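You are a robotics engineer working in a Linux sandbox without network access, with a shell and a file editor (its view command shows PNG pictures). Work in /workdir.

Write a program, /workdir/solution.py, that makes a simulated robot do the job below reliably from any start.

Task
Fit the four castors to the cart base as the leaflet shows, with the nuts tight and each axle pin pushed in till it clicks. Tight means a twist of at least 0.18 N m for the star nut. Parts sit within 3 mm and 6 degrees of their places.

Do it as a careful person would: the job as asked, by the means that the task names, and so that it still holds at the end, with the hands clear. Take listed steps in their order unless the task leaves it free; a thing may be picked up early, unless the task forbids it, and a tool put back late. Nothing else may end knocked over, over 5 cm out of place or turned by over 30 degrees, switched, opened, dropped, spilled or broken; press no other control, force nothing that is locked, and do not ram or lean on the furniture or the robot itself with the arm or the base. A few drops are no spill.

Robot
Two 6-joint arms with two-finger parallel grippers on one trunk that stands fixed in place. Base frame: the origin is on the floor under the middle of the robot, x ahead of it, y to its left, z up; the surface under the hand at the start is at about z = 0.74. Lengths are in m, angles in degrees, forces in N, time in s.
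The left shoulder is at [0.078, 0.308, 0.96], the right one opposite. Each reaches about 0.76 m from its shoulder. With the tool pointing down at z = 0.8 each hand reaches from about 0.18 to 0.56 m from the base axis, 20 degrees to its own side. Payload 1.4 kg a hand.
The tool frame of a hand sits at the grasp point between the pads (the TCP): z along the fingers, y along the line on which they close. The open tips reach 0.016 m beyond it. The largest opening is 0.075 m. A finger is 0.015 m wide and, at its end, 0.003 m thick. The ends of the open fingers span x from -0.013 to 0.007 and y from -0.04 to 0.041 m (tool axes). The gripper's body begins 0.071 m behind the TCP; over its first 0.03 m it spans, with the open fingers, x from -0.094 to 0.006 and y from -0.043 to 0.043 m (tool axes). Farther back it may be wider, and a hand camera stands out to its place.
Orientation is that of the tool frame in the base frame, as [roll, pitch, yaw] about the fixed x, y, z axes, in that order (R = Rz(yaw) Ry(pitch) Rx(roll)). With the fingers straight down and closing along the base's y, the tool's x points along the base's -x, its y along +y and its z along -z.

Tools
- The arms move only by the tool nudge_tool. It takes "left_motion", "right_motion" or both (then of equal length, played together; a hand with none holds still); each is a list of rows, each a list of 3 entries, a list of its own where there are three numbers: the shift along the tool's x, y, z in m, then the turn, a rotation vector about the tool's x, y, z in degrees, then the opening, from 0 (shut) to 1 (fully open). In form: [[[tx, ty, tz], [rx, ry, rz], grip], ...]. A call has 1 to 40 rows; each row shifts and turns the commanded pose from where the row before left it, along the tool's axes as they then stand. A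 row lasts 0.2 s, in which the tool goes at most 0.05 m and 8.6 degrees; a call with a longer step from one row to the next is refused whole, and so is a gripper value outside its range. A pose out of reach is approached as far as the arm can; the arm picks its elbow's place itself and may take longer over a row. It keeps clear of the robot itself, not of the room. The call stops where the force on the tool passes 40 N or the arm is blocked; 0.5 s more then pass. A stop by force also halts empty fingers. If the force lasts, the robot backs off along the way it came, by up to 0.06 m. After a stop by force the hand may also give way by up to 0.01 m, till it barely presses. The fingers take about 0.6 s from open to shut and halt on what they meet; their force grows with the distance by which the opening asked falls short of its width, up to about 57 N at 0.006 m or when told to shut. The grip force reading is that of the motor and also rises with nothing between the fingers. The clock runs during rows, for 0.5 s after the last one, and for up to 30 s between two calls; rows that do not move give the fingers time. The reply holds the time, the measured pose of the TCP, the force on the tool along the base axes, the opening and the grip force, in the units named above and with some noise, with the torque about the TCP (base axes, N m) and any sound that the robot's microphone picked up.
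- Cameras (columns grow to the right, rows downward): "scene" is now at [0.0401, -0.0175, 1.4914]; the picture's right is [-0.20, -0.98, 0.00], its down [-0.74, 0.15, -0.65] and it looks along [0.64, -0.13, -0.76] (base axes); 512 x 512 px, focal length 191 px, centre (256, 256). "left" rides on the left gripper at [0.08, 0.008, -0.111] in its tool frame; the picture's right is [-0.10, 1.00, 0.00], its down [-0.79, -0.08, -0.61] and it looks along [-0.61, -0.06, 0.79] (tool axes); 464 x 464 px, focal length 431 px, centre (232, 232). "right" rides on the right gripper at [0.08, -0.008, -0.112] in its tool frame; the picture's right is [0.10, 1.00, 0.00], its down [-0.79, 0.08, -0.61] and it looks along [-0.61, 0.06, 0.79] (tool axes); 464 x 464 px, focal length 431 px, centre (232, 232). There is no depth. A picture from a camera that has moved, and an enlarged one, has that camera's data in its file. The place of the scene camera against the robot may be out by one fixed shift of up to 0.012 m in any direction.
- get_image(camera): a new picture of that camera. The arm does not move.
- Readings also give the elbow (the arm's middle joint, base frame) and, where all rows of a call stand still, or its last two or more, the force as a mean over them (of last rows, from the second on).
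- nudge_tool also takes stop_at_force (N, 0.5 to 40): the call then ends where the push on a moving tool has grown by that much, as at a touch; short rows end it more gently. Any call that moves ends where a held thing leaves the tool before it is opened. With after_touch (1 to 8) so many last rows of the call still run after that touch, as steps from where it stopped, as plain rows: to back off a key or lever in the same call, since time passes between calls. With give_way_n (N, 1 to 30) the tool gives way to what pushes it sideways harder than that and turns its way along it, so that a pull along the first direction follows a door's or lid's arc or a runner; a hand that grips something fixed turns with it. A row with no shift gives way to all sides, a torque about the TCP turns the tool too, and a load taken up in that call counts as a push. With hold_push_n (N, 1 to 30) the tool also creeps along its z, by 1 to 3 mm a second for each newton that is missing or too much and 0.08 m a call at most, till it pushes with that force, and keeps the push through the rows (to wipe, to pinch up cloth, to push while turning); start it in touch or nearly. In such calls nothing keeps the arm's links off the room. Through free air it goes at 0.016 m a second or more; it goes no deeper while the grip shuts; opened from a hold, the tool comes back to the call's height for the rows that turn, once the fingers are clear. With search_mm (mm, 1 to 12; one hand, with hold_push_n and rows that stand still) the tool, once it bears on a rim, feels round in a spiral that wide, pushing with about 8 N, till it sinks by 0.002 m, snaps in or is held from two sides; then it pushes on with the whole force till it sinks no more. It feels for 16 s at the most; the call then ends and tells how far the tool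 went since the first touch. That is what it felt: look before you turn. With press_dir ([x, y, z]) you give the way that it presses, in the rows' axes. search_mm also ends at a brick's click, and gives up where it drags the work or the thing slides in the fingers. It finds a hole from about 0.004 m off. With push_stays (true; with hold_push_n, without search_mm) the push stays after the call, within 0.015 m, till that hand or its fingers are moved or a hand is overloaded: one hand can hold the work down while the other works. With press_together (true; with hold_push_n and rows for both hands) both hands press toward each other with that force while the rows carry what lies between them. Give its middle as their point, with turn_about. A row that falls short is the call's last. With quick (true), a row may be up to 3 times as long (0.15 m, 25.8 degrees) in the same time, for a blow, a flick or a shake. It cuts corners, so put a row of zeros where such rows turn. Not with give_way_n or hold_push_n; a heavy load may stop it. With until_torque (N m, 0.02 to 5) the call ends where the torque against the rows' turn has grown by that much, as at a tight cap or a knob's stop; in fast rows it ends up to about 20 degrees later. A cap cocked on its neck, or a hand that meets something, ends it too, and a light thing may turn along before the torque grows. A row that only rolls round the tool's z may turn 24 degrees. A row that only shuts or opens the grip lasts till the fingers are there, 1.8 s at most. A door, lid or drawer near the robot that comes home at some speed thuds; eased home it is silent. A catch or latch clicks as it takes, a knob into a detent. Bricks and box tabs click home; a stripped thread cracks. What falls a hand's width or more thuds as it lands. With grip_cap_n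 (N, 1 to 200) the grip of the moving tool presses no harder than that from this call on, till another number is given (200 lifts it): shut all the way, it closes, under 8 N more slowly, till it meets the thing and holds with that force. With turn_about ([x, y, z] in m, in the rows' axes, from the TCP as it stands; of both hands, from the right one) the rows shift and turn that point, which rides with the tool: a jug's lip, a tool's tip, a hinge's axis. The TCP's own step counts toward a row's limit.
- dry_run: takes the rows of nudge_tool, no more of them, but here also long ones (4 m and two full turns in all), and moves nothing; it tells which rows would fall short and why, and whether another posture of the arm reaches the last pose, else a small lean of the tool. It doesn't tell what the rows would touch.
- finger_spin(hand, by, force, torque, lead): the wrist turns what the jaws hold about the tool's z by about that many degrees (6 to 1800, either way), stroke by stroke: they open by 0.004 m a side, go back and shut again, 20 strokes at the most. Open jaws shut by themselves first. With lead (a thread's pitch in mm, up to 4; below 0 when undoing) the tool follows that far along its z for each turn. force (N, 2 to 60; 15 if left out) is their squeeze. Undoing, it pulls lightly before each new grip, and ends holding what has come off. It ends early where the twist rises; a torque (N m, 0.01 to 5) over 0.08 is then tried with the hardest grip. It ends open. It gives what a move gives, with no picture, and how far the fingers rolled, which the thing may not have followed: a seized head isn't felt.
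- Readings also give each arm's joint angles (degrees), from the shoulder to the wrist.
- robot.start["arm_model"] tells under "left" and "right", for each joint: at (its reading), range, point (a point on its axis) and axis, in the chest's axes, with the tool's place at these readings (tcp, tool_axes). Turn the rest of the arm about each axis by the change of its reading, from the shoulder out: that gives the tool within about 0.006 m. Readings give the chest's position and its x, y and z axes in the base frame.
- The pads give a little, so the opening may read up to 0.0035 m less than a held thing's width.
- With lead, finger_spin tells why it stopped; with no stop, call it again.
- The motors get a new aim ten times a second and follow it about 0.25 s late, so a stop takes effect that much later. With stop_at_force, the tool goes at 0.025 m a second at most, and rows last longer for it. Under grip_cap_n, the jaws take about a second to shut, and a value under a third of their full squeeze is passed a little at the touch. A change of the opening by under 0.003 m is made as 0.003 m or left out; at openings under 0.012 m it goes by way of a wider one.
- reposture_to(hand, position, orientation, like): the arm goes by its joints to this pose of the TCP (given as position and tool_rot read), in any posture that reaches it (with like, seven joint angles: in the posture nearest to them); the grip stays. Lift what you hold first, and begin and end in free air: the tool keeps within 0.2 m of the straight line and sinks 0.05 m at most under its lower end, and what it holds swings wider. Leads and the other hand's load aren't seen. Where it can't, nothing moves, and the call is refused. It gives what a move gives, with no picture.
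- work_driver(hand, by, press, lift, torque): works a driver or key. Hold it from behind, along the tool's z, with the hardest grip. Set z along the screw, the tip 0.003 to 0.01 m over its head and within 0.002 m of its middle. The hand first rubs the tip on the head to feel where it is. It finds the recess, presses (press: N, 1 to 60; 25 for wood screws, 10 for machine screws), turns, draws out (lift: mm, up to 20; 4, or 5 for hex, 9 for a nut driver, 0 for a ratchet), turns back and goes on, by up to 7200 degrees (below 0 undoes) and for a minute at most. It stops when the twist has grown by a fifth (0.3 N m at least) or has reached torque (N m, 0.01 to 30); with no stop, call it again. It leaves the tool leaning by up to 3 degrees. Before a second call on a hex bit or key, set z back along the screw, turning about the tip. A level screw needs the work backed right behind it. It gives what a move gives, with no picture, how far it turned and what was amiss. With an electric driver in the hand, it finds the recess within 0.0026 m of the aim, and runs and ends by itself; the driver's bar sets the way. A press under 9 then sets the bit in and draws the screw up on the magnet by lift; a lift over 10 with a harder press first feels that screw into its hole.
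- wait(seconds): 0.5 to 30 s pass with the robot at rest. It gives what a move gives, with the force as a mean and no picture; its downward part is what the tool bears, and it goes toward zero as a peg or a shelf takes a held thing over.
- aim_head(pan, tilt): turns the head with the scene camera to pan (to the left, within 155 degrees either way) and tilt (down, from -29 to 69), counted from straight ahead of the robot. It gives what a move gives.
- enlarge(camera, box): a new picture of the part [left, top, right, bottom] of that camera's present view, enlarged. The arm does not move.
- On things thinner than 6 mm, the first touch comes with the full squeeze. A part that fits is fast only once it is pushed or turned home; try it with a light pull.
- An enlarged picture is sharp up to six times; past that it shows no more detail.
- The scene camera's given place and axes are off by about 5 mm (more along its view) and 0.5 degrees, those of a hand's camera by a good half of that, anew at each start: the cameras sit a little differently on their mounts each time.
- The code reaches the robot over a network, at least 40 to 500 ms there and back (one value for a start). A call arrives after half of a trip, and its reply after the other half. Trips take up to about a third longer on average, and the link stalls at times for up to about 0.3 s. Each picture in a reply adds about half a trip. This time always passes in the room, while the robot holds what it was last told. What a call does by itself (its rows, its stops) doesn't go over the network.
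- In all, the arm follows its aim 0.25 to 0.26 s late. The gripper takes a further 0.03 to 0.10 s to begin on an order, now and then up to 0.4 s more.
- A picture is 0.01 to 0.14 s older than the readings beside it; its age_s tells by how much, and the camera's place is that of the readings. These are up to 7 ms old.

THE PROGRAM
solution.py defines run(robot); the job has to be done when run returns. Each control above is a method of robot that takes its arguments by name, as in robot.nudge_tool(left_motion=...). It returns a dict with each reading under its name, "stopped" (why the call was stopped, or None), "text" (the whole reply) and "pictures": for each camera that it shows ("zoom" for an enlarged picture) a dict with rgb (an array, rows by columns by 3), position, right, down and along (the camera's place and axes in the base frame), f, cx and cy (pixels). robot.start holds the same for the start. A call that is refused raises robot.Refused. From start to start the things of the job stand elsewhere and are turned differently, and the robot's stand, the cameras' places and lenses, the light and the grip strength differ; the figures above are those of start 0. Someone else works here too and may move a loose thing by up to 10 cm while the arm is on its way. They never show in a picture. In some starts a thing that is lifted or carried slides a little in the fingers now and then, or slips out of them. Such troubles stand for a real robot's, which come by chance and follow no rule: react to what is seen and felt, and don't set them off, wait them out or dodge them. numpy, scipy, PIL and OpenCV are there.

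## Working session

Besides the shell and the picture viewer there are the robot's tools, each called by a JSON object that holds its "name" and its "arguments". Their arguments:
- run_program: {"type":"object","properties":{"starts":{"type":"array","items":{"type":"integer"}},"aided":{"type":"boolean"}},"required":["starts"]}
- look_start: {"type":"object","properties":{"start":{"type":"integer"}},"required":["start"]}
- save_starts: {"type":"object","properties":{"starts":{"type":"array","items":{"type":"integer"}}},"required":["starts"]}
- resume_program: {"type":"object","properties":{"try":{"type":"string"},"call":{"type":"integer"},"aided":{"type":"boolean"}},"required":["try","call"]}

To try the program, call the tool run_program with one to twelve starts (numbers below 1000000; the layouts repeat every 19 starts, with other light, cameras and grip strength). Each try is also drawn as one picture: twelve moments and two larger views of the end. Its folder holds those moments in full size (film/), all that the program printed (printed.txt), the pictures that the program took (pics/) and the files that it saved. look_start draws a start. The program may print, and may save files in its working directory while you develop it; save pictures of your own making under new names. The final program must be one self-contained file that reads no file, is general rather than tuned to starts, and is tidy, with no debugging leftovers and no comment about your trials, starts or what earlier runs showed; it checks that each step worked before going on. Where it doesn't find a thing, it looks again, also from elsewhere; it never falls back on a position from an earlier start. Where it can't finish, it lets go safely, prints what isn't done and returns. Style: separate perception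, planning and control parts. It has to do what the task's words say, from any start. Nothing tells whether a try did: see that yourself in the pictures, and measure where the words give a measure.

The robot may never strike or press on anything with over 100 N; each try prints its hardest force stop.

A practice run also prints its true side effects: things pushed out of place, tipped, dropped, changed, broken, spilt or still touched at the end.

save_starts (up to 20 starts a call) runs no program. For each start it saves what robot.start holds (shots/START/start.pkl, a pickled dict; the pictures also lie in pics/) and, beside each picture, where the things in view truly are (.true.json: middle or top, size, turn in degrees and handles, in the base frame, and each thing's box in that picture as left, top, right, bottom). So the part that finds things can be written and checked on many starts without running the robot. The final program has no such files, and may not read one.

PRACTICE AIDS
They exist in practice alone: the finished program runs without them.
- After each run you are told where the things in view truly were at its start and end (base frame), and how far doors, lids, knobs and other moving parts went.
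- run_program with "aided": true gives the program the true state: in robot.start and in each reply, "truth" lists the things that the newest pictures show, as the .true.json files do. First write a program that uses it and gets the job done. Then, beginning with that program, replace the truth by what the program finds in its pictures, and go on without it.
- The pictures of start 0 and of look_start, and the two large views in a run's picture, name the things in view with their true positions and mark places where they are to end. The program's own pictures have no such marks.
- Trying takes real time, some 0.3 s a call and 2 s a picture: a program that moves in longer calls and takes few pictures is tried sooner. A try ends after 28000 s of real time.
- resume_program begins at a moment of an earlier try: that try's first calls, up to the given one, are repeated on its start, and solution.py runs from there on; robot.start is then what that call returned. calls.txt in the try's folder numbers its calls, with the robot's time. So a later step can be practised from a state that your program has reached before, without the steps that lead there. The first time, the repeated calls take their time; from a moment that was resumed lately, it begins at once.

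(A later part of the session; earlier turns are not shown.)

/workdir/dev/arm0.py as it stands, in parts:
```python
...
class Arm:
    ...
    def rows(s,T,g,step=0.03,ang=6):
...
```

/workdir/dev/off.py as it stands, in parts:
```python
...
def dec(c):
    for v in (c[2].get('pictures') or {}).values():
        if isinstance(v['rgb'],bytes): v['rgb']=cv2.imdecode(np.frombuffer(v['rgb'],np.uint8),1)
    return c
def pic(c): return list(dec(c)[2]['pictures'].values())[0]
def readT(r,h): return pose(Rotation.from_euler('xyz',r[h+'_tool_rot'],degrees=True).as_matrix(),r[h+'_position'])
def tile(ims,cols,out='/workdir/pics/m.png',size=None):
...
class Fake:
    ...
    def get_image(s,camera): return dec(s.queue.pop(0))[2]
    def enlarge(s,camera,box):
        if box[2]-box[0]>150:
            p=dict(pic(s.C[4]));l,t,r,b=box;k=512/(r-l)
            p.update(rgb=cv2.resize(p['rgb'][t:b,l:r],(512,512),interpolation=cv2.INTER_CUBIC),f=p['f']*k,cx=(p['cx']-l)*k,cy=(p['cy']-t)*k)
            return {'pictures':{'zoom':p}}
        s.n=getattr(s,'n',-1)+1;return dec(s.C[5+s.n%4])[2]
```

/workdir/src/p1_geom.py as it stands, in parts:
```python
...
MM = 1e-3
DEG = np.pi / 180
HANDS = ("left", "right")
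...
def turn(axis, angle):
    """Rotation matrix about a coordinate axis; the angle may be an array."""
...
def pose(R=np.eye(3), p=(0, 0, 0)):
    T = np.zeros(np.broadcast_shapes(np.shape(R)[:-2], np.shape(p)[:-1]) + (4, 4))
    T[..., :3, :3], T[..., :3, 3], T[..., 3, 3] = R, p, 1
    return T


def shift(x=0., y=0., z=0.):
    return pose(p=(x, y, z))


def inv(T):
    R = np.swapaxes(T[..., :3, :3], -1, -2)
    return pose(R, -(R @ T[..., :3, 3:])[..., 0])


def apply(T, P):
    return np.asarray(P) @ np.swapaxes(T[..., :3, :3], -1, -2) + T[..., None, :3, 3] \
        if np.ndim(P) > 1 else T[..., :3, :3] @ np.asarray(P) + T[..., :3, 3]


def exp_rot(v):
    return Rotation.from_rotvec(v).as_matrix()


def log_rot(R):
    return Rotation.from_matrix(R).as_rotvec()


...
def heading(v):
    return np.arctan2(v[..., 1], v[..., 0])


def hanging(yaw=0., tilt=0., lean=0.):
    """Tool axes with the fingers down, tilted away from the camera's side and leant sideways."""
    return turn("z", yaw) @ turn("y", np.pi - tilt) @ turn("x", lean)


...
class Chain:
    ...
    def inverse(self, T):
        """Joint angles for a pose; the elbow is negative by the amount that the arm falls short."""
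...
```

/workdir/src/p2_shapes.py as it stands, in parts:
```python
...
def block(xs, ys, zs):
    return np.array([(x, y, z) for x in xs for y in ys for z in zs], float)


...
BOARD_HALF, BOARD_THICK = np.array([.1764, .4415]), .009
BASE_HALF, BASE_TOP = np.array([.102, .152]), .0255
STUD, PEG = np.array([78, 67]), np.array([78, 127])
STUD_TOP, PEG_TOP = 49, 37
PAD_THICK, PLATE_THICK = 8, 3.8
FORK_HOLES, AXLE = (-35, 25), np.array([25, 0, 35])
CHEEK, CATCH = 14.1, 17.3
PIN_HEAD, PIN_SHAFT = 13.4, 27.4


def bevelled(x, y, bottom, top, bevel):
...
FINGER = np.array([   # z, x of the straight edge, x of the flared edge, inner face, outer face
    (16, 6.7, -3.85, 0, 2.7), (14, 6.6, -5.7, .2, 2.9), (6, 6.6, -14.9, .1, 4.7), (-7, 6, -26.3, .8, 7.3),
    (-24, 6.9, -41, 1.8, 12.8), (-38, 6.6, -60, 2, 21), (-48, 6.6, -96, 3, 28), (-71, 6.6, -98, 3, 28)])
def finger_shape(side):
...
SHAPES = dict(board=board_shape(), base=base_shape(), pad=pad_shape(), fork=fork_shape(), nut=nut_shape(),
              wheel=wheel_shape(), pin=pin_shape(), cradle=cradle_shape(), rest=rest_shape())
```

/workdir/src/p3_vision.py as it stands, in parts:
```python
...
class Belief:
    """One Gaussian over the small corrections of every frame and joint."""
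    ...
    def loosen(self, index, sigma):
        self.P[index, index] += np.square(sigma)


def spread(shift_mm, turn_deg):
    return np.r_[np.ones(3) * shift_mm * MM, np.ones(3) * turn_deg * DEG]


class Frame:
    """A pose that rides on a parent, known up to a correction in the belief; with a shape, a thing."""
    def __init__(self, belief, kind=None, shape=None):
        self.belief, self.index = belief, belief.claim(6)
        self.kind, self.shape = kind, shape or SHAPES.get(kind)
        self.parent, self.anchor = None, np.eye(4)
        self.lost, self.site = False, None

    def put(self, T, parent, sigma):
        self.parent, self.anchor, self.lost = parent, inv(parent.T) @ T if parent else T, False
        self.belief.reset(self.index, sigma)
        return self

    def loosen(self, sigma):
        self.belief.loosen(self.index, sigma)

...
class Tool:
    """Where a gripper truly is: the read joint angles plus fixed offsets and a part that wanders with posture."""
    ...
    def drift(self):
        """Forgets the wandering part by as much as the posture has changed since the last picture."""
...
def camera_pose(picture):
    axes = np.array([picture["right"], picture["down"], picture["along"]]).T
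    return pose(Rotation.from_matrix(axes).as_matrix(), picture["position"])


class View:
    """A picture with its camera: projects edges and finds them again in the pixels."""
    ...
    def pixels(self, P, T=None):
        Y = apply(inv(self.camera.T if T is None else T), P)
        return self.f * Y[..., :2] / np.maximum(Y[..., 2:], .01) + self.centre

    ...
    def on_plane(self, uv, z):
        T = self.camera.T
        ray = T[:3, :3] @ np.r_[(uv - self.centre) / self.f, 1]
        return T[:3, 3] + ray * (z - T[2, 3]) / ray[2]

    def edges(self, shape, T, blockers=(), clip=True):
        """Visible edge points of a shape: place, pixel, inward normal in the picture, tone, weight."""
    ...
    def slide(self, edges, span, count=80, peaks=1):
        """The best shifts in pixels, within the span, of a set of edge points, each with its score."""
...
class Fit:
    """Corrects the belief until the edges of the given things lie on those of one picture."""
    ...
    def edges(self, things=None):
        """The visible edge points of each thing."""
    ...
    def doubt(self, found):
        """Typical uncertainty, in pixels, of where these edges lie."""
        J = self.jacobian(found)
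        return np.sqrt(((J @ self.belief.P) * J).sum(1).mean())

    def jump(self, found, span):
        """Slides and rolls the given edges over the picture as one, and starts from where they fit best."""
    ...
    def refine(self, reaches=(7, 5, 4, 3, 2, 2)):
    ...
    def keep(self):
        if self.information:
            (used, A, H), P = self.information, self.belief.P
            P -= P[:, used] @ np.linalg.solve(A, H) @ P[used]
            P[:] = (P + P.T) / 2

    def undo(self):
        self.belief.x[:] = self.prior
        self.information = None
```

View /workdir/pics/m.png

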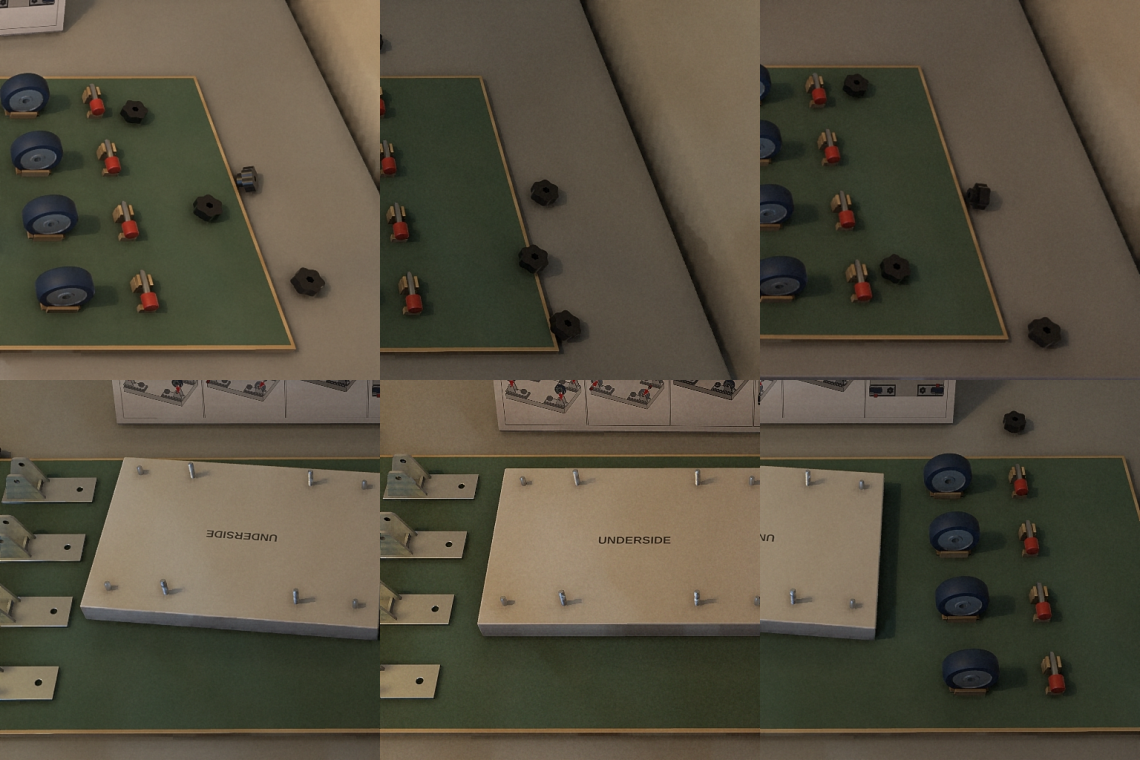

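```bash
cd /workdir && python3 - <<'E'
s=open('/workdir/src/p2_shapes.py').read()
s+='''
HALF_TURNS = {axis: pose(turn(axis, np.pi)) for axis in "xyz"}
SYMMETRY = dict(   # the half turns that leave a thing as it is, and the axis about which any turn serves as well
    board=("z", None), base=("z", None), pad=("z", None), fork=("", None), nut=("", "z"), wheel=("z", "y"), pin=("", "x"))


def likenesses(kind, steps=24):
    flips, axis = SYMMETRY[kind]
    spins = pose(turn(axis, np.arange(steps) * 2 * np.pi / steps)) if axis else np.eye(4)[None]
    return np.concatenate([spins] + [HALF_TURNS[flip] @ spins for flip in flips])


def nearest_like(kind, goal, T):
    """Of the poses that serve as well as the goal, the one that is turned least from T."""
    flips, axis = SYMMETRY[kind]
    options = [goal] + [goal @ HALF_TURNS[flip] for flip in flips]
    if axis:
        j, k = ("xyz".index(axis) + np.array([1, 2])) % 3
        offsets = [inv(G) @ T for G in options]
        options = [G @ pose(turn(axis, np.arctan2(D[k, j] - D[j, k], D[j, j] + D[k, k]))) for G, D in zip(options, offsets)]
    return max(options, key=lambda G: np.trace(G[:3, :3].T @ T[:3, :3]))


class Site:
    """The place of one part on the base, or on the fork that has been fitted there."""

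    def __init__(self, kind, corner, carrier, mm, yaw=0.):
        self.kind, self.corner, self.carrier, self.part = kind, corner, carrier, None
        self.local = pose(turn("z", yaw * DEG), np.array(mm) * MM)

    @property
    def parent(self):
        return self.carrier.part if isinstance(self.carrier, Site) else self.carrier

    @property
    def T(self):
        return (self.parent or self.carrier).T @ self.local

    def misfit(self, T):
        """Shift in the site's axes, and turn, by which a part at T is out of place."""
        D = inv(nearest_like(self.kind, self.T, T)) @ T
        return apply(inv(self.T), T[:3, 3]), np.linalg.norm(log_rot(D[:3, :3]))


def leaflet_sites(base):
    """All sites in the leaflet's order of steps. Cheeks face outward; a pin goes in opposite the catch."""
    sites, top = [], BASE_TOP / MM
    for corner in ((1, 1), (1, -1), (-1, 1), (-1, -1)):
        (x, y), side = STUD * corner, corner[1]
        fork = Site("fork", corner, base, (x, y - side * FORK_HOLES[0], top + PAD_THICK), 90 * side)
        sites += [Site("pad", corner, base, (x, side * (STUD[1] + PEG[1]) / 2, top), 90), fork,
                  Site("nut", corner, base, (x, y, top + PAD_THICK + PLATE_THICK)),
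                  Site("wheel", corner, fork, AXLE), Site("pin", corner, fork, AXLE + (0, CHEEK, 0), -90)]
    return sorted(sites, key=lambda site: STEPS.index(site.kind))
'''
s=s.replace("PIN_HEAD, PIN_SHAFT = 13.4, 27.4\n","PIN_HEAD, PIN_SHAFT = 13.4, 27.4\nSTEPS = (\"pad\", \"fork\", \"nut\", \"wheel\", \"pin\")\n")
open('/workdir/src/p2_shapes.py','w').write(s)
E
cat > src/p4_world.py <<'E'


# ---------------------------------------------------------------- perception: the workplace

TABLE_Z = .74
LEAFLET_X, LEAFLET_HALF = .205, .235   # the leaflet stands behind the middle of the board
UPRIGHT = np.eye(3)
RESTS = dict(   # the ways a thing can lie: its turn from upright, the period and the step of its heading
    base=[(UPRIGHT, 180, 4)],
    pad=[(UPRIGHT, 180, 7.5)],
    fork=[(UPRIGHT, 360, 7.5)],
    wheel=[(UPRIGHT, 180, 12)],
    pin=[(UPRIGHT, 360, 15)],
    nut=[(UPRIGHT, 60, 15), (turn("x", 56 * DEG), 360, 30)])
CLEAR = dict(board=.25, base=.3, pad=.35, fork=.3, wheel=.35, pin=.35, nut=.35, finger=.3)   # least score of a true fit
SURE = .52                                                                                     # score beyond doubt


class Trouble(Exception):
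    """A step that did not work."""


def read_pose(reply, hand):
    return pose(Rotation.from_euler("xyz", reply[hand + "_tool_rot"], degrees=True).as_matrix(), reply[hand + "_position"])


class World:
    """Finds the kit with the head camera and keeps track of it with the hand cameras."""

    def __init__(self, robot, chains):
        self.robot, self.belief = robot, Belief()
        self.board, self.base = Frame(self.belief, "board"), Frame(self.belief, "base")
        self.parts = [Frame(self.belief, kind) for kind in ("pad", "fork", "wheel", "pin", "nut") for _ in range(4)]
        self.sites = leaflet_sites(self.base)
        self.holders, self.mirages, self.head, self.wide = [], [], None, None
        self.tools, self.cameras, self.fingers = {}, {}, {}
        for hand, chain in chains.items():
            read = read_pose(robot.start, hand)
            tool = self.tools[hand] = Tool(self.belief, chain, read)
            mount = inv(read) @ camera_pose(robot.start["pictures"][hand])
            self.cameras[hand] = Frame(self.belief).put(tool.T @ mount, tool, spread(2.3, .3))
            self.fingers[hand] = [Frame(self.belief, "finger", finger_shape(side)).put(tool.T, tool, spread(.1, 0))
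                                  for side in (1, -1)]

    # -- what lies where

    def held(self, hand):
        return next((t for t in self.parts if t.parent is self.tools[hand] and not t.lost), None)

    def standing(self):
        return [t for t in [self.board, self.base] + self.parts if not t.lost and not isinstance(t.parent, Tool)]

    def support(self, point, margin=0.):
        """Height of the table, board or base under a point, with these grown by the margin."""
        if self.board.lost:
            return TABLE_Z
        for thing, half, top in ((self.base, BASE_HALF, BASE_TOP), (self.board, BOARD_HALF, 0)):
            if not thing.lost and (np.abs(apply(inv(thing.T), point)[:2]) < half + margin).all():
                return thing.T[2, 3] + top
        return self.board.T[2, 3] - BOARD_THICK

    def lying(self, kind, R, point, floor=None):
        """The pose of a thing with these axes whose middle is over the point and which touches what is under it."""
        shape = SHAPES[kind]
        floor = self.support(point) if floor is None else floor
        return pose(R, np.r_[point[:2] - (R @ shape.centre)[:2], floor - (shape.corners @ R[2]).min()])

    def lay(self, thing, T, mm=3., deg=5.):
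        """Believes that a loose thing lies at T; it is level and at its height unless something may prop it up."""
        middle = apply(T, thing.shape.centre)
        if thing is self.board:
            return thing.put(T, None, spread((20, 20, 1), (.05, .05, 2)))
        on_edge = thing.kind in ("nut", "pin") and self.support(middle, .015) != self.support(middle, -.015)
        propped = on_edge or thing.kind == "pin" or thing.kind == "nut" and abs(T[2, 2]) < .95
        height, tilt = (4, 6) if propped else (.3, .3)
        return thing.put(T, self.board, spread((mm, mm, height), (tilt, tilt, deg)))

    def vacant(self, thing, T):
        """Whether a thing could lie at T: not inside another part, on the leaflet or where none turned out to be."""
        middle = apply(T, thing.shape.centre)
        if thing is self.board:
            return True
        x, y, _ = apply(inv(self.board.T), middle)
        if x > LEAFLET_X and abs(y) < LEAFLET_HALF:
            return False
        if any(kind == thing.kind and np.linalg.norm(middle - point) < .012 for kind, point in self.mirages):
            return False
        for other in self.standing():
            if other in self.parts and other is not thing and np.linalg.norm(other.middle - middle) < .08:
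                inside = apply(inv(other.T), middle)[None]
                if max(solid.depth(inside)[0] for solid in other.shape.solids) > -.7 * np.ptp(thing.shape.corners, axis=0).min() / 2:
                    return False
        return True

    # -- finding things in a picture

    def search(self, view, kind, centres, span, rests=None, lift=0.):
        """Likely poses of a thing within the span of the given points, each with its score and the view."""
        shape, found = SHAPES[kind], []
        for centre in centres:
            floor = self.support(centre) + lift
            reach = span * view.f / np.linalg.norm(centre - view.camera.T[:3, 3])
            for R in rests or [turn("z", a * DEG) @ R for R, period, step in RESTS[kind] for a in np.arange(0, period, step)]:
                T = self.lying(kind, R, centre, floor)
                middle = apply(T, shape.centre)
                for score, slid in view.slide(view.edges(shape, T, clip=False), reach, 60, 2):
                    found.append((score, R, view.pixels(middle) + slid, middle[2], floor - lift))
        found.sort(key=lambda f: -f[0])
        guesses = []
        for score, R, uv, z, floor in found[:150]:
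            floor_there = self.support(view.on_plane(uv, z))
            point = view.on_plane(uv, z + floor_there - floor)
            guesses.append((score, view, self.lying(kind, R, point, floor_there + lift)))
        return guesses

    def try_fit(self, view, thing, blockers, span=0):
        """The score and the refined pose of one thing, leaving the belief as it is."""
        fit = Fit(view, [thing], blockers)
        found = fit.edges() if span else None
        if found:
            fit.jump(found, span)
        fit.refine((6, 4, 3, 2))
        score, T = fit.scores.get(thing, 0) * min(1, fit.counts.get(thing, 0) / 20), thing.T
        fit.undo()
        return score, T

    def adopt(self, things, guesses, blockers=(), tries=4):
        """Gives things of one kind the best of the guessed poses that hold up; those left over are lost."""
        probe, tried = things[0], []
        apart = .6 * np.sort(np.ptp(probe.shape.corners, axis=0))[1]
        for thing in things:
            thing.lost = True
        blockers = self.standing() + list(blockers)
        for _, view, T in sorted(guesses, key=lambda g: -g[0]):
            alike = sum(np.linalg.norm(apply(T, probe.shape.centre) - apply(U, probe.shape.centre)) < apart for _, U in tried)
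            if len(tried) < (len(things) + 3) * tries and alike < tries and self.vacant(probe, T):
                tried.append(self.try_fit(view, self.lay(probe, T), blockers, 0 if probe in self.parts else 12))
                probe.lost = True
        waiting = list(things)
        for score, T in sorted(tried, key=lambda t: -t[0]):
            if waiting and score > CLEAR[probe.kind] + .05 and self.vacant(waiting[0], T):
                self.lay(waiting.pop(0), T)
        DEBUG("adopt", probe.kind, len(things), len(waiting), np.array(sorted(t[0] for t in tried)[::-1][:8]))

    def confirm(self, view, things, blockers):
        """Fits things to a picture, leaving out those that are not where they were thought to be."""
        scores = {}
        for _ in range(3):
            fit = Fit(view, things, blockers)
            found = fit.edges()
            if found and fit.doubt(found) > 2:
                fit.jump(found, 12 + 3 * fit.doubt(found))
            fit.refine()
            scores.update({t: s for t, s in fit.scores.items() if fit.counts[t] > 12})
            amiss = [t for t in fit.scores if fit.scores[t] < CLEAR[t.kind]]
            if not any(fit.counts[t] > 12 for t in amiss):
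                fit.keep()
                break
            things = [t for t in fit.scores if t not in amiss]
            fit.undo()
        return scores

    # -- the head camera

    def zoom(self, point, half):
        """An enlarged head-camera picture of the surroundings of a point."""
        u, v = self.wide.pixels(point)
        w = int(half * self.wide.f / np.linalg.norm(point - self.head.T[:3, 3]))
        u, v = (int(np.clip(c, w, n - w)) for c, n in zip((u, v), self.wide.limit))
        return View(self.robot.enlarge(camera="scene", box=[u - w, v - w, u + w, v + w])["pictures"]["zoom"], self.head)

    def grid(self, xs, ys):
        return [apply(self.board.T, (x, y, 0)) for x in xs for y in ys]

    def find_board(self):
        self.robot.aim_head(pan=0, tilt=56)
        picture = self.robot.get_image(camera="scene")["pictures"]["scene"]
        self.head = Frame(self.belief).put(camera_pose(picture), None, spread(8, .5))
        self.wide = View(picture, self.head)
        view = self.zoom(np.array([.5, 0, TABLE_Z]), .6)
        centres = [np.array([x, y, TABLE_Z]) for x in np.arange(.42, .63, .04) for y in np.arange(-.2, .21, .08)]
        headings = [turn("z", a * DEG) for a in np.arange(-12, 12.1, 2)]
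        self.adopt([self.board], self.search(view, "board", centres, .05, headings))
        if self.board.lost:
            raise Trouble("the kit's board is not in sight")
        self.confirm(view, [self.board], [])

    def find_base(self):
        view, before = self.zoom(self.board.middle, .36), self.base.T
        self.adopt([self.base], self.search(view, "base", self.grid((-.1, -.03, .04), (-.08, 0, .08)), .05))
        if self.base.lost:
            raise Trouble("the cart base is not in sight")
        self.lay(self.base, nearest_like("base", self.base.T, before))

    def survey(self):
        """Checks every thing with the head camera and looks for those that are lost."""
        first = not self.holders
        if self.board.lost:
            self.find_board()
        middles = self.grid([-.005], (.42, .14, -.14, -.42))
        views = [self.zoom(middle, .23) for middle in middles]
        for _ in range(2):
            if self.base.lost:
                self.find_base()
            scores = {}
            for view in views:
                for thing, score in self.confirm(view, self.standing(), self.standing() + self.holders).items():
                    scores[thing] = max(score, scores.get(thing, 0))
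            for thing, score in scores.items():
                thing.lost = thing.parent is self.board and score < CLEAR[thing.kind] + .05
            if not self.base.lost:
                break
        for kind in RESTS:
            lost, guesses = [t for t in self.parts if t.kind == kind and t.lost], []
            for view, middle in zip(views, middles) if lost else []:
                centres = [middle + (x, y, 0) for x in (-.16, -.04, .08, .2) for y in (-.07, .07)]
                guesses += self.search(view, kind, centres, .08, lift=.007 * (first and kind == "pin"))
            if lost:
                self.adopt(lost, guesses)
        for view in views:
            self.confirm(view, self.standing(), self.standing() + self.holders)
        if first:
            self.add_holders()

    def add_holders(self):
        """Wheels come in cradles and pins on rests, which stay where they are."""
        for part in self.parts:
            if part.kind in ("wheel", "pin") and not part.lost:
                T = pose(turn("z", heading(part.T[:3, 0])), np.r_[part.T[:2, 3], self.board.T[2, 3]])
                self.holders.append(Frame(self.belief, "cradle" if part.kind == "wheel" else "rest").put(T, self.board, 0))
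                if part.kind == "pin":
                    part.put(T @ shift(z=.014), self.board, spread((3, 3, .3), (1, 1, 4)))

    # -- the hand cameras

    def hand_view(self, hand, gap):
        picture = self.robot.get_image(camera=hand)["pictures"][hand]
        tool, camera = self.tools[hand], self.cameras[hand]
        tool.q = tool.chain.inverse(camera_pose(picture) @ inv(camera.anchor))
        tool.drift()
        for finger, side in zip(self.fingers[hand], (1, -1)):
            finger.anchor = shift(y=side * gap / 2)
        return View(picture, camera, 365)

    def follow_held(self, view, part, blockers):
        """Measures how a part sits in the fingers, where it may have slid or swung."""
        tool, before = part.parent, part.local
        loose = spread((2, .3, 2), (1.5, 4, 1.5))
        part.loosen(.15 * loose)
        score, _ = self.try_fit(view, part, blockers)
        if score < max(SURE, part.score - .08):
            tried = []
            for swing in (0, 8, -8, 18, -18, 30, -30, 45, -45):
                about = shift(z=.008) @ pose(turn("y", swing * DEG)) @ shift(z=-.008)
                tried.append(self.try_fit(view, part.put(tool.T @ about @ before, tool, 2 * loose), blockers, 40))
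                if tried[-1][0] > max(SURE, part.score - .08):
                    break
            best, T = max(tried, key=lambda t: t[0])
            part.put(T if best > score + .03 else tool.T @ before, tool, loose)
        part.score = self.confirm(view, [part], blockers).get(part, 0)
        return part.score

    def follow_loose(self, view, thing, blockers):
        """Measures where a loose thing lies, looking round for it if it is not where it was."""
        before = thing.T
        thing.loosen(spread((1.5, 1.5, .1), (0, 0, 2)))
        score, T = self.try_fit(view, thing, blockers, 16)
        if score < SURE:
            centres = [thing.middle + (x, y, 0) for x in (-.06, 0, .06) for y in (-.06, 0, .06)]
            guesses = [(1, view, T), (1, view, before)] + self.search(view, thing.kind, centres, .04)
            self.adopt([thing], guesses, [b for b in blockers if b is not thing and b not in self.standing()])
            if thing.lost:
                return 0
            if thing is self.base:
                self.lay(thing, nearest_like("base", thing.T, before))
        return self.confirm(view, [thing], blockers).get(thing, 0)

    def look(self, hand, gap, sought=None):
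        """Updates the belief from a hand-camera picture; gives the score of each thing in sight."""
        view, held, scores = self.hand_view(hand, gap), self.held(hand), {}
        things = self.standing()
        blockers = things + self.holders + self.fingers[hand] + [held] * bool(held)
        if held:
            scores[held] = self.follow_held(view, held, blockers)
        else:
            self.confirm(view, self.fingers[hand], self.fingers[hand])
        for thing in things:
            if thing.parent is self.board:
                thing.loosen(spread((.1, .1, 0), (0, 0, .05)))
        scores.update(self.confirm(view, [t for t in things if t is not sought], blockers))
        if sought:
            scores[sought] = self.follow_loose(view, sought, blockers)
        SHOW(self, view, scores, blockers, sought or held)
        return scores
E
sed -i 's/        self.lost, self.site = False, None/        self.lost, self.score = True, 0./' src/p3_vision.py
cat > src/p5_plan.py <<'E'


# ---------------------------------------------------------------- planning: room for the hand

def hand_points():
    """Points on the gripper in the tool's axes, and the side with which each moves as the fingers open."""
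    points = []
    for z in (16, 14, 10, 6, 0, -7, -15, -24, -31, -38, -48, -71):
        front, back, inner, outer = (np.interp(-z, -FINGER[:, 0], column) for column in FINGER[:, 1:].T)
        for x in np.linspace(back, front, int((front - back) / (7 if z > -20 else 16)) + 2):
            points += [(x, side * y, z, side) for side in (1, -1) for y in (inner, outer)]
    body = np.r_[block((-94, -44, 6), (-45, 0, 45), (-71, -101)), block((-80, -10), (-35, 35), (-135, -170)),
                 block((20, 45, 65), (-8, 8), (-113,)), block((72, 86, 102), (-22, 0, 22), (-104, -120, -136))]
    points = np.r_[points, np.c_[body, np.zeros(len(body))]]
    return points[:, :3] * MM, points[:, 3]


HAND_POINTS, HAND_SIDES = hand_points()


def hand_cloud(gap):
    return HAND_POINTS + np.outer(HAND_SIDES, (0, gap / 2, 0))


class Terrain:
    """The height of whatever stands on the table."""
    CELL, ORIGIN, SIZE = 1.5 * MM, np.array([.1, -.8]), (560, 1070)
    WALL = .6   # the room may end this far beside the middle of the board

    def __init__(self, world, without=()):
        board = world.board.T
        self.heights, self.grown = np.full(self.SIZE, board[2, 3] - BOARD_THICK, np.float32), {}
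        x, y = (self.ORIGIN[k] + self.CELL * np.arange(self.SIZE[k]) - board[k, 3] for k in (0, 1))
        self.heights[np.ix_(x > LEAFLET_X, np.abs(y) < LEAFLET_HALF)] += .3
        self.heights[:, np.abs(y) > self.WALL] += .3
        for thing in world.standing() + world.holders:
            for solid in thing.shape.solids if thing not in without else []:
                self.add(solid, thing.T)

    def cells(self, P):
        return np.clip(np.rint((P[..., :2] - self.ORIGIN) / self.CELL).astype(int), 0, np.array(self.SIZE) - 1)

    def add(self, solid, T):
        cells = self.cells(apply(T, solid.corners))
        (i, j), (k, m) = cells.min(0), cells.max(0) + 1
        x, y = np.meshgrid(self.ORIGIN[0] + self.CELL * np.arange(i, k), self.ORIGIN[1] + self.CELL * np.arange(j, m), indexing="ij")
        top, bottom = np.full(x.shape, np.inf), np.full(x.shape, -np.inf)
        for a, b, c, d in solid.planes @ inv(T):
            z = -(a * x + b * y + d - .4 * self.CELL * np.hypot(a, b)) / (c if abs(c) > 1e-6 else 1e-6)
            top, bottom = (np.minimum(top, z), bottom) if c > -1e-6 else (top, np.maximum(bottom, z))
        patch = self.heights[i:k, j:m]
        patch[:] = np.where(top > bottom, np.maximum(patch, top), patch)

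    def headroom(self, poses, points, margin):
        """For each pose, the least height of the points over anything within the margin beside them."""
        reach = int(round(margin / self.CELL))
        if reach not in self.grown:
            self.grown[reach] = cv2.dilate(self.heights, cv2.getStructuringElement(cv2.MORPH_ELLIPSE, (2 * reach + 1,) * 2))
        P = apply(poses, points)
        cells = self.cells(P)
        return (P[..., 2] - self.grown[reach][cells[..., 0], cells[..., 1]]).min(-1)


# ---------------------------------------------------------------- planning: grips

class Grip:
    """A way to hold a part: the tool's pose in the part's axes, with the width held and a cost."""

    def __init__(self, centre, across, along, reach, tilt, width, cost=0., leans=(), fits=True):
        y, along, centre = np.array(across, float), np.array(along, float), np.array(centre) * MM
        R = np.c_[np.cross(y, along), y, along]
        outline = np.r_[FINGER[5::-1, [1, 0]], FINGER[:6, [2, 0]]] * MM
        side, depth = (outline @ turn("y", -tilt * DEG)[::2, ::2].T).T
        tip, level = depth.argmax(), depth.max() - reach * MM
        middle = (np.interp(level, depth[:tip + 1], side[:tip + 1]) + np.interp(-level, -depth[tip:], side[tip:])) / 2
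        self.T = pose(R @ turn("y", -tilt * DEG), centre - R @ (middle, 0, level))
        self.width, self.cost, self.tilt, self.fits = width * MM, cost, tilt, fits
        self.opening = min(self.width + 16 * MM, 74 * MM)
        self.leant = [(np.eye(4), 0.)] + [(shift(*centre) @ pose(exp_rot(R[:, 0] * lean * side * DEG)) @ shift(*-centre), .5 + lean / 8)
                                          for lean in leans for side in (1, -1)]


DOWN = (0, 0, -1)
GRIPS = dict(
    pad=[Grip((x, 0, 5), (0, 1, 0), DOWN, 3.5, tilt, 50, abs(tilt - 10) / 30 + abs(x) / 60)
         for x in (0, -20, 20) for tilt in (-10, 0, 10, 20, 30, 40)],
    fork=[Grip((x, 0, 16), (0, 1, 0), DOWN, 7, tilt, 28.2, abs(tilt) / 30, (8, 14, 20))
          for x, tilt in ((11, -20), (9.5, -10), (8, 0), (6, 10))]
    + [Grip((25, -1.6, 35), (0, side, 0), DOWN, 8, tilt, 31.4, 1.5 + abs(tilt - 15) / 30, (8, 14, 20))
       for side in (1, -1) for tilt in (0, 15, 30)],
    nut=[Grip((0, 0, 11), (0, 1, 0), DOWN, 6.5, tilt, 26.5, abs(tilt) / 40, (8, 15), tilt == 0)
         for tilt in (-30, -15, 0, 15, 25, 35, 42, 47, 51, 55)],
    wheel=[Grip((0, 0, 0), (1, 0, 0), DOWN, 9, tilt, 53.8, abs(tilt - 15) / 30) for tilt in (-15, 0, 15, 25, 35, 45)],
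    pin=[Grip((-7.5, 0, 0), (0, side, 0), DOWN, 4.5, tilt, 14.1, abs(tilt - 15) / 30)
         for side in (1, -1) for tilt in (-15, 0, 10, 20, 30, 40)])
PIN_PROUD = 10 * MM   # a pin is let go this far from home, then squeezed in
SQUEEZES = [Grip(AXLE + (0, (CHEEK + PIN_HEAD + PIN_PROUD / MM - CATCH) / 2, 0), (0, side, 0), DOWN, 7, tilt, 55, abs(tilt - 10) / 30)
            for side in (1, -1) for tilt in (-15, 0, 10, 20, 30, 40)]


def way_out(T):
    """The direction nearest to straight up in which open fingers leave what lies between them."""
    up = np.array([0, 0, 1.]) - T[..., 2, 1, None] * T[..., :3, 1]
    return up / np.linalg.norm(up, axis=-1, keepdims=True)


def backed(T, distance, direction=None):
    return pose(T[..., :3, :3], T[..., :3, 3] + distance * (way_out(T) if direction is None else np.asarray(direction)))


def release_pose(site):
    return site.T @ shift(x=-PIN_PROUD) if site.kind == "pin" else site.T


# ---------------------------------------------------------------- planning: which hand takes a part where

class Leg:
    """One carry: the hand, the grip, the tool's pose in the part's axes at each end, and the part's next pose."""

    def __init__(self, hand, grip, take, leave, goal, final):
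        self.hand, self.grip, self.take, self.leave, self.goal, self.final = hand, grip, take, leave, goal, final


class Planner:
    CARRY = 6.   # the cost of one more carry

    def __init__(self, world):
        self.world = world

    def strain(self, hand, poses, rise=.03):
        """How awkward tool poses are for an arm, there and a little higher; infinite if out of reach."""
        tool, total = self.world.tools[hand], 0
        for height, share in ((0, 1.), (rise, .5)):
            q = tool.chain.inverse(backed(poses, height, (0, 0, 1))) - tool.offset
            slack = tool.chain.slack(q) / DEG
            total = total + np.where(slack > 3 * share, share * (np.maximum(14 - slack, 0) / 8) ** 2, np.inf)
        return total + (np.maximum(50 * DEG - q[..., 2], 0) / (30 * DEG)) ** 2 + (q[..., 4] / (45 * DEG)) ** 2

    def rate(self, hand, poses, gap, terrain):
        """The cost of having the tool at each of the poses, with the fingers open by the gap."""
        cost = np.full(poses.shape[:-2], np.inf)
        steep = (poses[..., 2, 2] < -.45) & (np.abs(poses[..., 2, 1]) < .8)
        cost[steep] = self.strain(hand, poses[steep]) + 2 * poses[steep][:, 2, 1] ** 2
        cloud = hand_cloud(gap)
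        for margin, penalty in ((1.5 * MM, np.inf), (4.5 * MM, 1.5), (9 * MM, .5)):
            left = np.isfinite(cost)
            cost[left] += np.where(terrain.headroom(poses[left], cloud, margin) > .7 * MM, 0, penalty)
        return cost

    def options(self, kind, places, terrain, taking=False):
        """For each hand, grip and pose of the part: the least cost, and the tool's pose in the part's axes."""
        likes, grips = likenesses(kind), GRIPS[kind]
        costs = np.zeros((len(HANDS), len(grips), len(places)))
        locals_ = np.zeros(costs.shape + (4, 4))
        for g, grip in enumerate(grips):
            variants = grip.leant if taking else grip.leant[:1]
            local = np.concatenate([likes @ lean @ grip.T for lean, _ in variants])
            extra = np.repeat([cost for _, cost in variants], len(likes))
            for h, hand in enumerate(HANDS):
                cost = self.rate(hand, np.array(places)[:, None] @ local, grip.opening, terrain) + extra
                costs[h, g], locals_[h, g] = cost.min(1) + grip.cost / 2, local[cost.argmin(1)]
        return costs, locals_

    def stopovers(self, part, terrain):
        """Poses in which a part can be put down on the way, on the base or on the board."""
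        world, kind = self.world, part.kind
        spots = [apply(world.base.T, (x, y, 0)) for x, y in ((0, 0), (-.04, 0), (.04, 0), (0, .05), (0, -.05), (0, .1), (0, -.1))]
        spots += world.grid((-.13, -.07, 0), (-.39, -.35, .26, .36))
        period = dict(nut=15, pad=180, wheel=180).get(kind, 360)
        places = [world.lying(kind, turn("z", a * DEG), spot) for spot in spots for a in np.arange(0, period, 15)]
        outline = part.shape.rows[::3, :3]
        return [T for T in places if terrain.headroom(T, outline, 12 * MM) > -1 * MM
                and np.ptp([world.support(corner) for corner in apply(T, part.shape.corners[::2])]) < MM]

    def route(self, part, site):
        """The first leg of the cheapest way of a part to its site, or None."""
        kind, grips = part.kind, GRIPS[part.kind]
        terrain = Terrain(self.world, [part])
        start, takes = self.options(kind, [part.T], terrain, taking=True)
        end, leaves = self.options(kind, [release_pose(site)], terrain)
        end[:, [not grip.fits for grip in grips]] = np.inf
        places, costs, to_go = [release_pose(site)], end, np.zeros(1)
        if np.isfinite(start.min()) and (start + end).min() > self.CARRY:
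            stops = self.stopovers(part, terrain)
            between, lays = self.options(kind, stops, terrain)
            places, costs, leaves = places + stops, np.concatenate([end, between], 2), np.concatenate([leaves, lays], 2)
            to_go = np.r_[0, np.full(len(stops), np.inf)]
            for _ in range(3):
                to_go[1:] = self.CARRY + (between + (costs + to_go).min(2, keepdims=True)).min((0, 1))
        total = start + costs + to_go
        h, g, n = np.unravel_index(total.argmin(), total.shape)
        DEBUG("route", kind, site.corner, "start %.1f end %.1f total %.1f" % (start.min(), end.min(), total.min()), HANDS[h], g, grips[g].tilt, n)
        if np.isfinite(total.min()):
            return Leg(HANDS[h], grips[g], takes[h, g, 0], leaves[h, g, n], places[n], n == 0)

    def choose(self, frame, grips, gap, without=()):
        """The best hand and the best of the grips on a frame, as the tool's pose in its axes."""
        terrain, local = Terrain(self.world, without), np.array([grip.T for grip in grips])
        costs = np.array([self.rate(hand, frame.T @ local, gap, terrain) + [grip.cost for grip in grips] for hand in HANDS])
        if not np.isfinite(costs.min()):
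            raise Trouble("no hand reaches the %s" % frame.kind)
        h, g = np.unravel_index(costs.argmin(), costs.shape)
        return HANDS[h], local[g]

    def sweep(self, thing, half, top, target):
        """How to rake a box-shaped thing toward a target pose: hand, opening, and the tool's pose in its axes."""
        world, way = self.world, (inv(thing.T) @ target)[:2, 3]
        axis = np.argmax(np.abs(way) / np.sqrt(half))
        sign, other = -np.sign(way[axis]), 1 - axis
        gap = min(70 * MM, 2 * half[other] - 12 * MM)
        room = min(half[other] - gap / 2 - 4 * MM, 8 * MM if thing is world.base and axis == 0 else 1.)
        contact = np.zeros(3)
        contact[axis], contact[other] = sign * half[axis], np.clip(-way[other] / abs(way[axis]) * half[axis], -room, room)
        facing = np.arctan2(*(np.eye(2)[axis] * sign)[::-1])
        tilts, local = np.arange(5, 51, 5), []
        for tilt in tilts * DEG:
            R = hanging(facing, tilt)
            corner = R @ (FINGER[0, [1, 3, 0]] * MM)
            depth = min(top - 1.5 * MM, 12 * MM)
            tip = contact + turn("z", facing) @ (depth * np.tan(tilt), 0, top - depth)
            local.append(pose(R, tip - corner))
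        local, terrain = np.array(local), Terrain(world, [thing] + [p for p in world.parts if p.parent is not world.board])
        behind = backed(thing.T @ local, 8 * MM, thing.T[:3, axis] * sign)
        costs = np.array([self.rate(hand, behind, gap, terrain) + self.rate(hand, target @ local, gap, terrain) + tilts / 20
                          for hand in HANDS])
        if not np.isfinite(costs.min()):
            raise Trouble("no hand reaches behind the %s" % thing.kind)
        h, g = np.unravel_index(costs.argmin(), costs.shape)
        return HANDS[h], gap, local[g], thing.T[:3, axis] * sign

    def base_cost(self, T):
        """How hard the worst stud of a base at T is to reach with an upright tool, through a quarter turn."""
        studs = apply(T, block((STUD[0], -STUD[0]), (STUD[1], -STUD[1]), (STUD_TOP,)) * MM)
        poses = pose(hanging(np.arange(-180, 180, 15) * DEG)[None], studs[:, None])
        return np.min([np.sort(self.strain(hand, poses, .02), 1)[:, 2] for hand in HANDS], 0).clip(max=50).max()

    def base_goal(self):
        """A pose for the base from which the hands reach all four corners, with its near studs over the board."""
        world, base = self.world, self.world.base
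        terrain = Terrain(world, [base] + [p for p in world.parts if p.parent is not world.board])
        now = inv(world.board.T) @ base.T
        rim, best = base.shape.rows[base.shape.rows[:, 2] < 2 * MM, :3], []
        for x in np.arange(STUD[0] * MM - BOARD_HALF[0] + .002, now[0, 3] + .02, .01):
            for y in now[1, 3] + np.arange(-.06, .061, .01):
                T = nearest_like("base", world.board.T @ shift(x, y), base.T)
                if terrain.headroom(T, rim, 14 * MM) > -2 * MM:
                    best.append((self.base_cost(T) + 15 * abs(y - now[1, 3]) + 5 * abs(x - now[0, 3]), T))
        return min(best, key=lambda b: b[0])[1] if best else base.T

    def way(self, hand, goal, gap, clear=.018):
        """Tool poses from where a hand is to the goal, passing over everything with what it holds."""
        tool, held = self.world.tools[hand], self.world.held(hand)
        cloud = np.r_[hand_cloud(gap), apply(held.local, held.shape.rows[::2, :3])] if held else hand_cloud(gap)
        poses = tool.chain.between(tool.T, goal, np.linspace(0, 1, 41))
        needed = poses[:, 2, 3] + clear - np.maximum(Terrain(self.world).headroom(poses, cloud, .012), -.1)
        along = np.r_[0, np.cumsum(np.linalg.norm(np.diff(poses[:, :2, 3], axis=0), axis=1) + .002)]
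        poses[:, 2, 3] = np.maximum(poses[:, 2, 3], (needed - .5 * np.abs(along - along[:, None])).max(1))
        return poses
E
cat > dev/dbg.py <<'E'


# ---- development only
import os
LOG=[None]
def DEBUG(*a):
    if LOG[0] is None: print(*a)
    else: print('[%d]'%LOG[1].n,*a,file=LOG[0],flush=True)
def SHOW(W,view,scores,blockers,focus):
    DEBUG('look',' '.join('%s%s:%.2f'%(t.kind,'*'*(t is focus),s) for t,s in scores.items()))
    if LOG[0] is None: return
    found=Fit(view,[b for b in blockers if b.kind not in('cradle','rest') and not b.lost],blockers).edges()
    im=cv2.resize(np.clip(view.rgb*1.4,0,255).astype(np.uint8),None,fx=1.5,fy=1.5,interpolation=cv2.INTER_CUBIC)[:560]
    for t,e in found.items():
        for u,v in (e[:,3:5]*1.5).astype(int): im[max(0,v-1):v+1,max(0,u-1):u+1]=(255,0,255) if t is focus or t.parent in W.tools.values() else (0,255,255)
    os.makedirs('fits',exist_ok=True);cv2.imwrite('fits/%04d.jpg'%LOG[1].n,im[...,::-1],[1,88])
E
sed -i 's/^def DEBUG.*/exec(open("\/workdir\/dev\/dbg.py").read())/' dev/off.py
```

```text
(no output)
```

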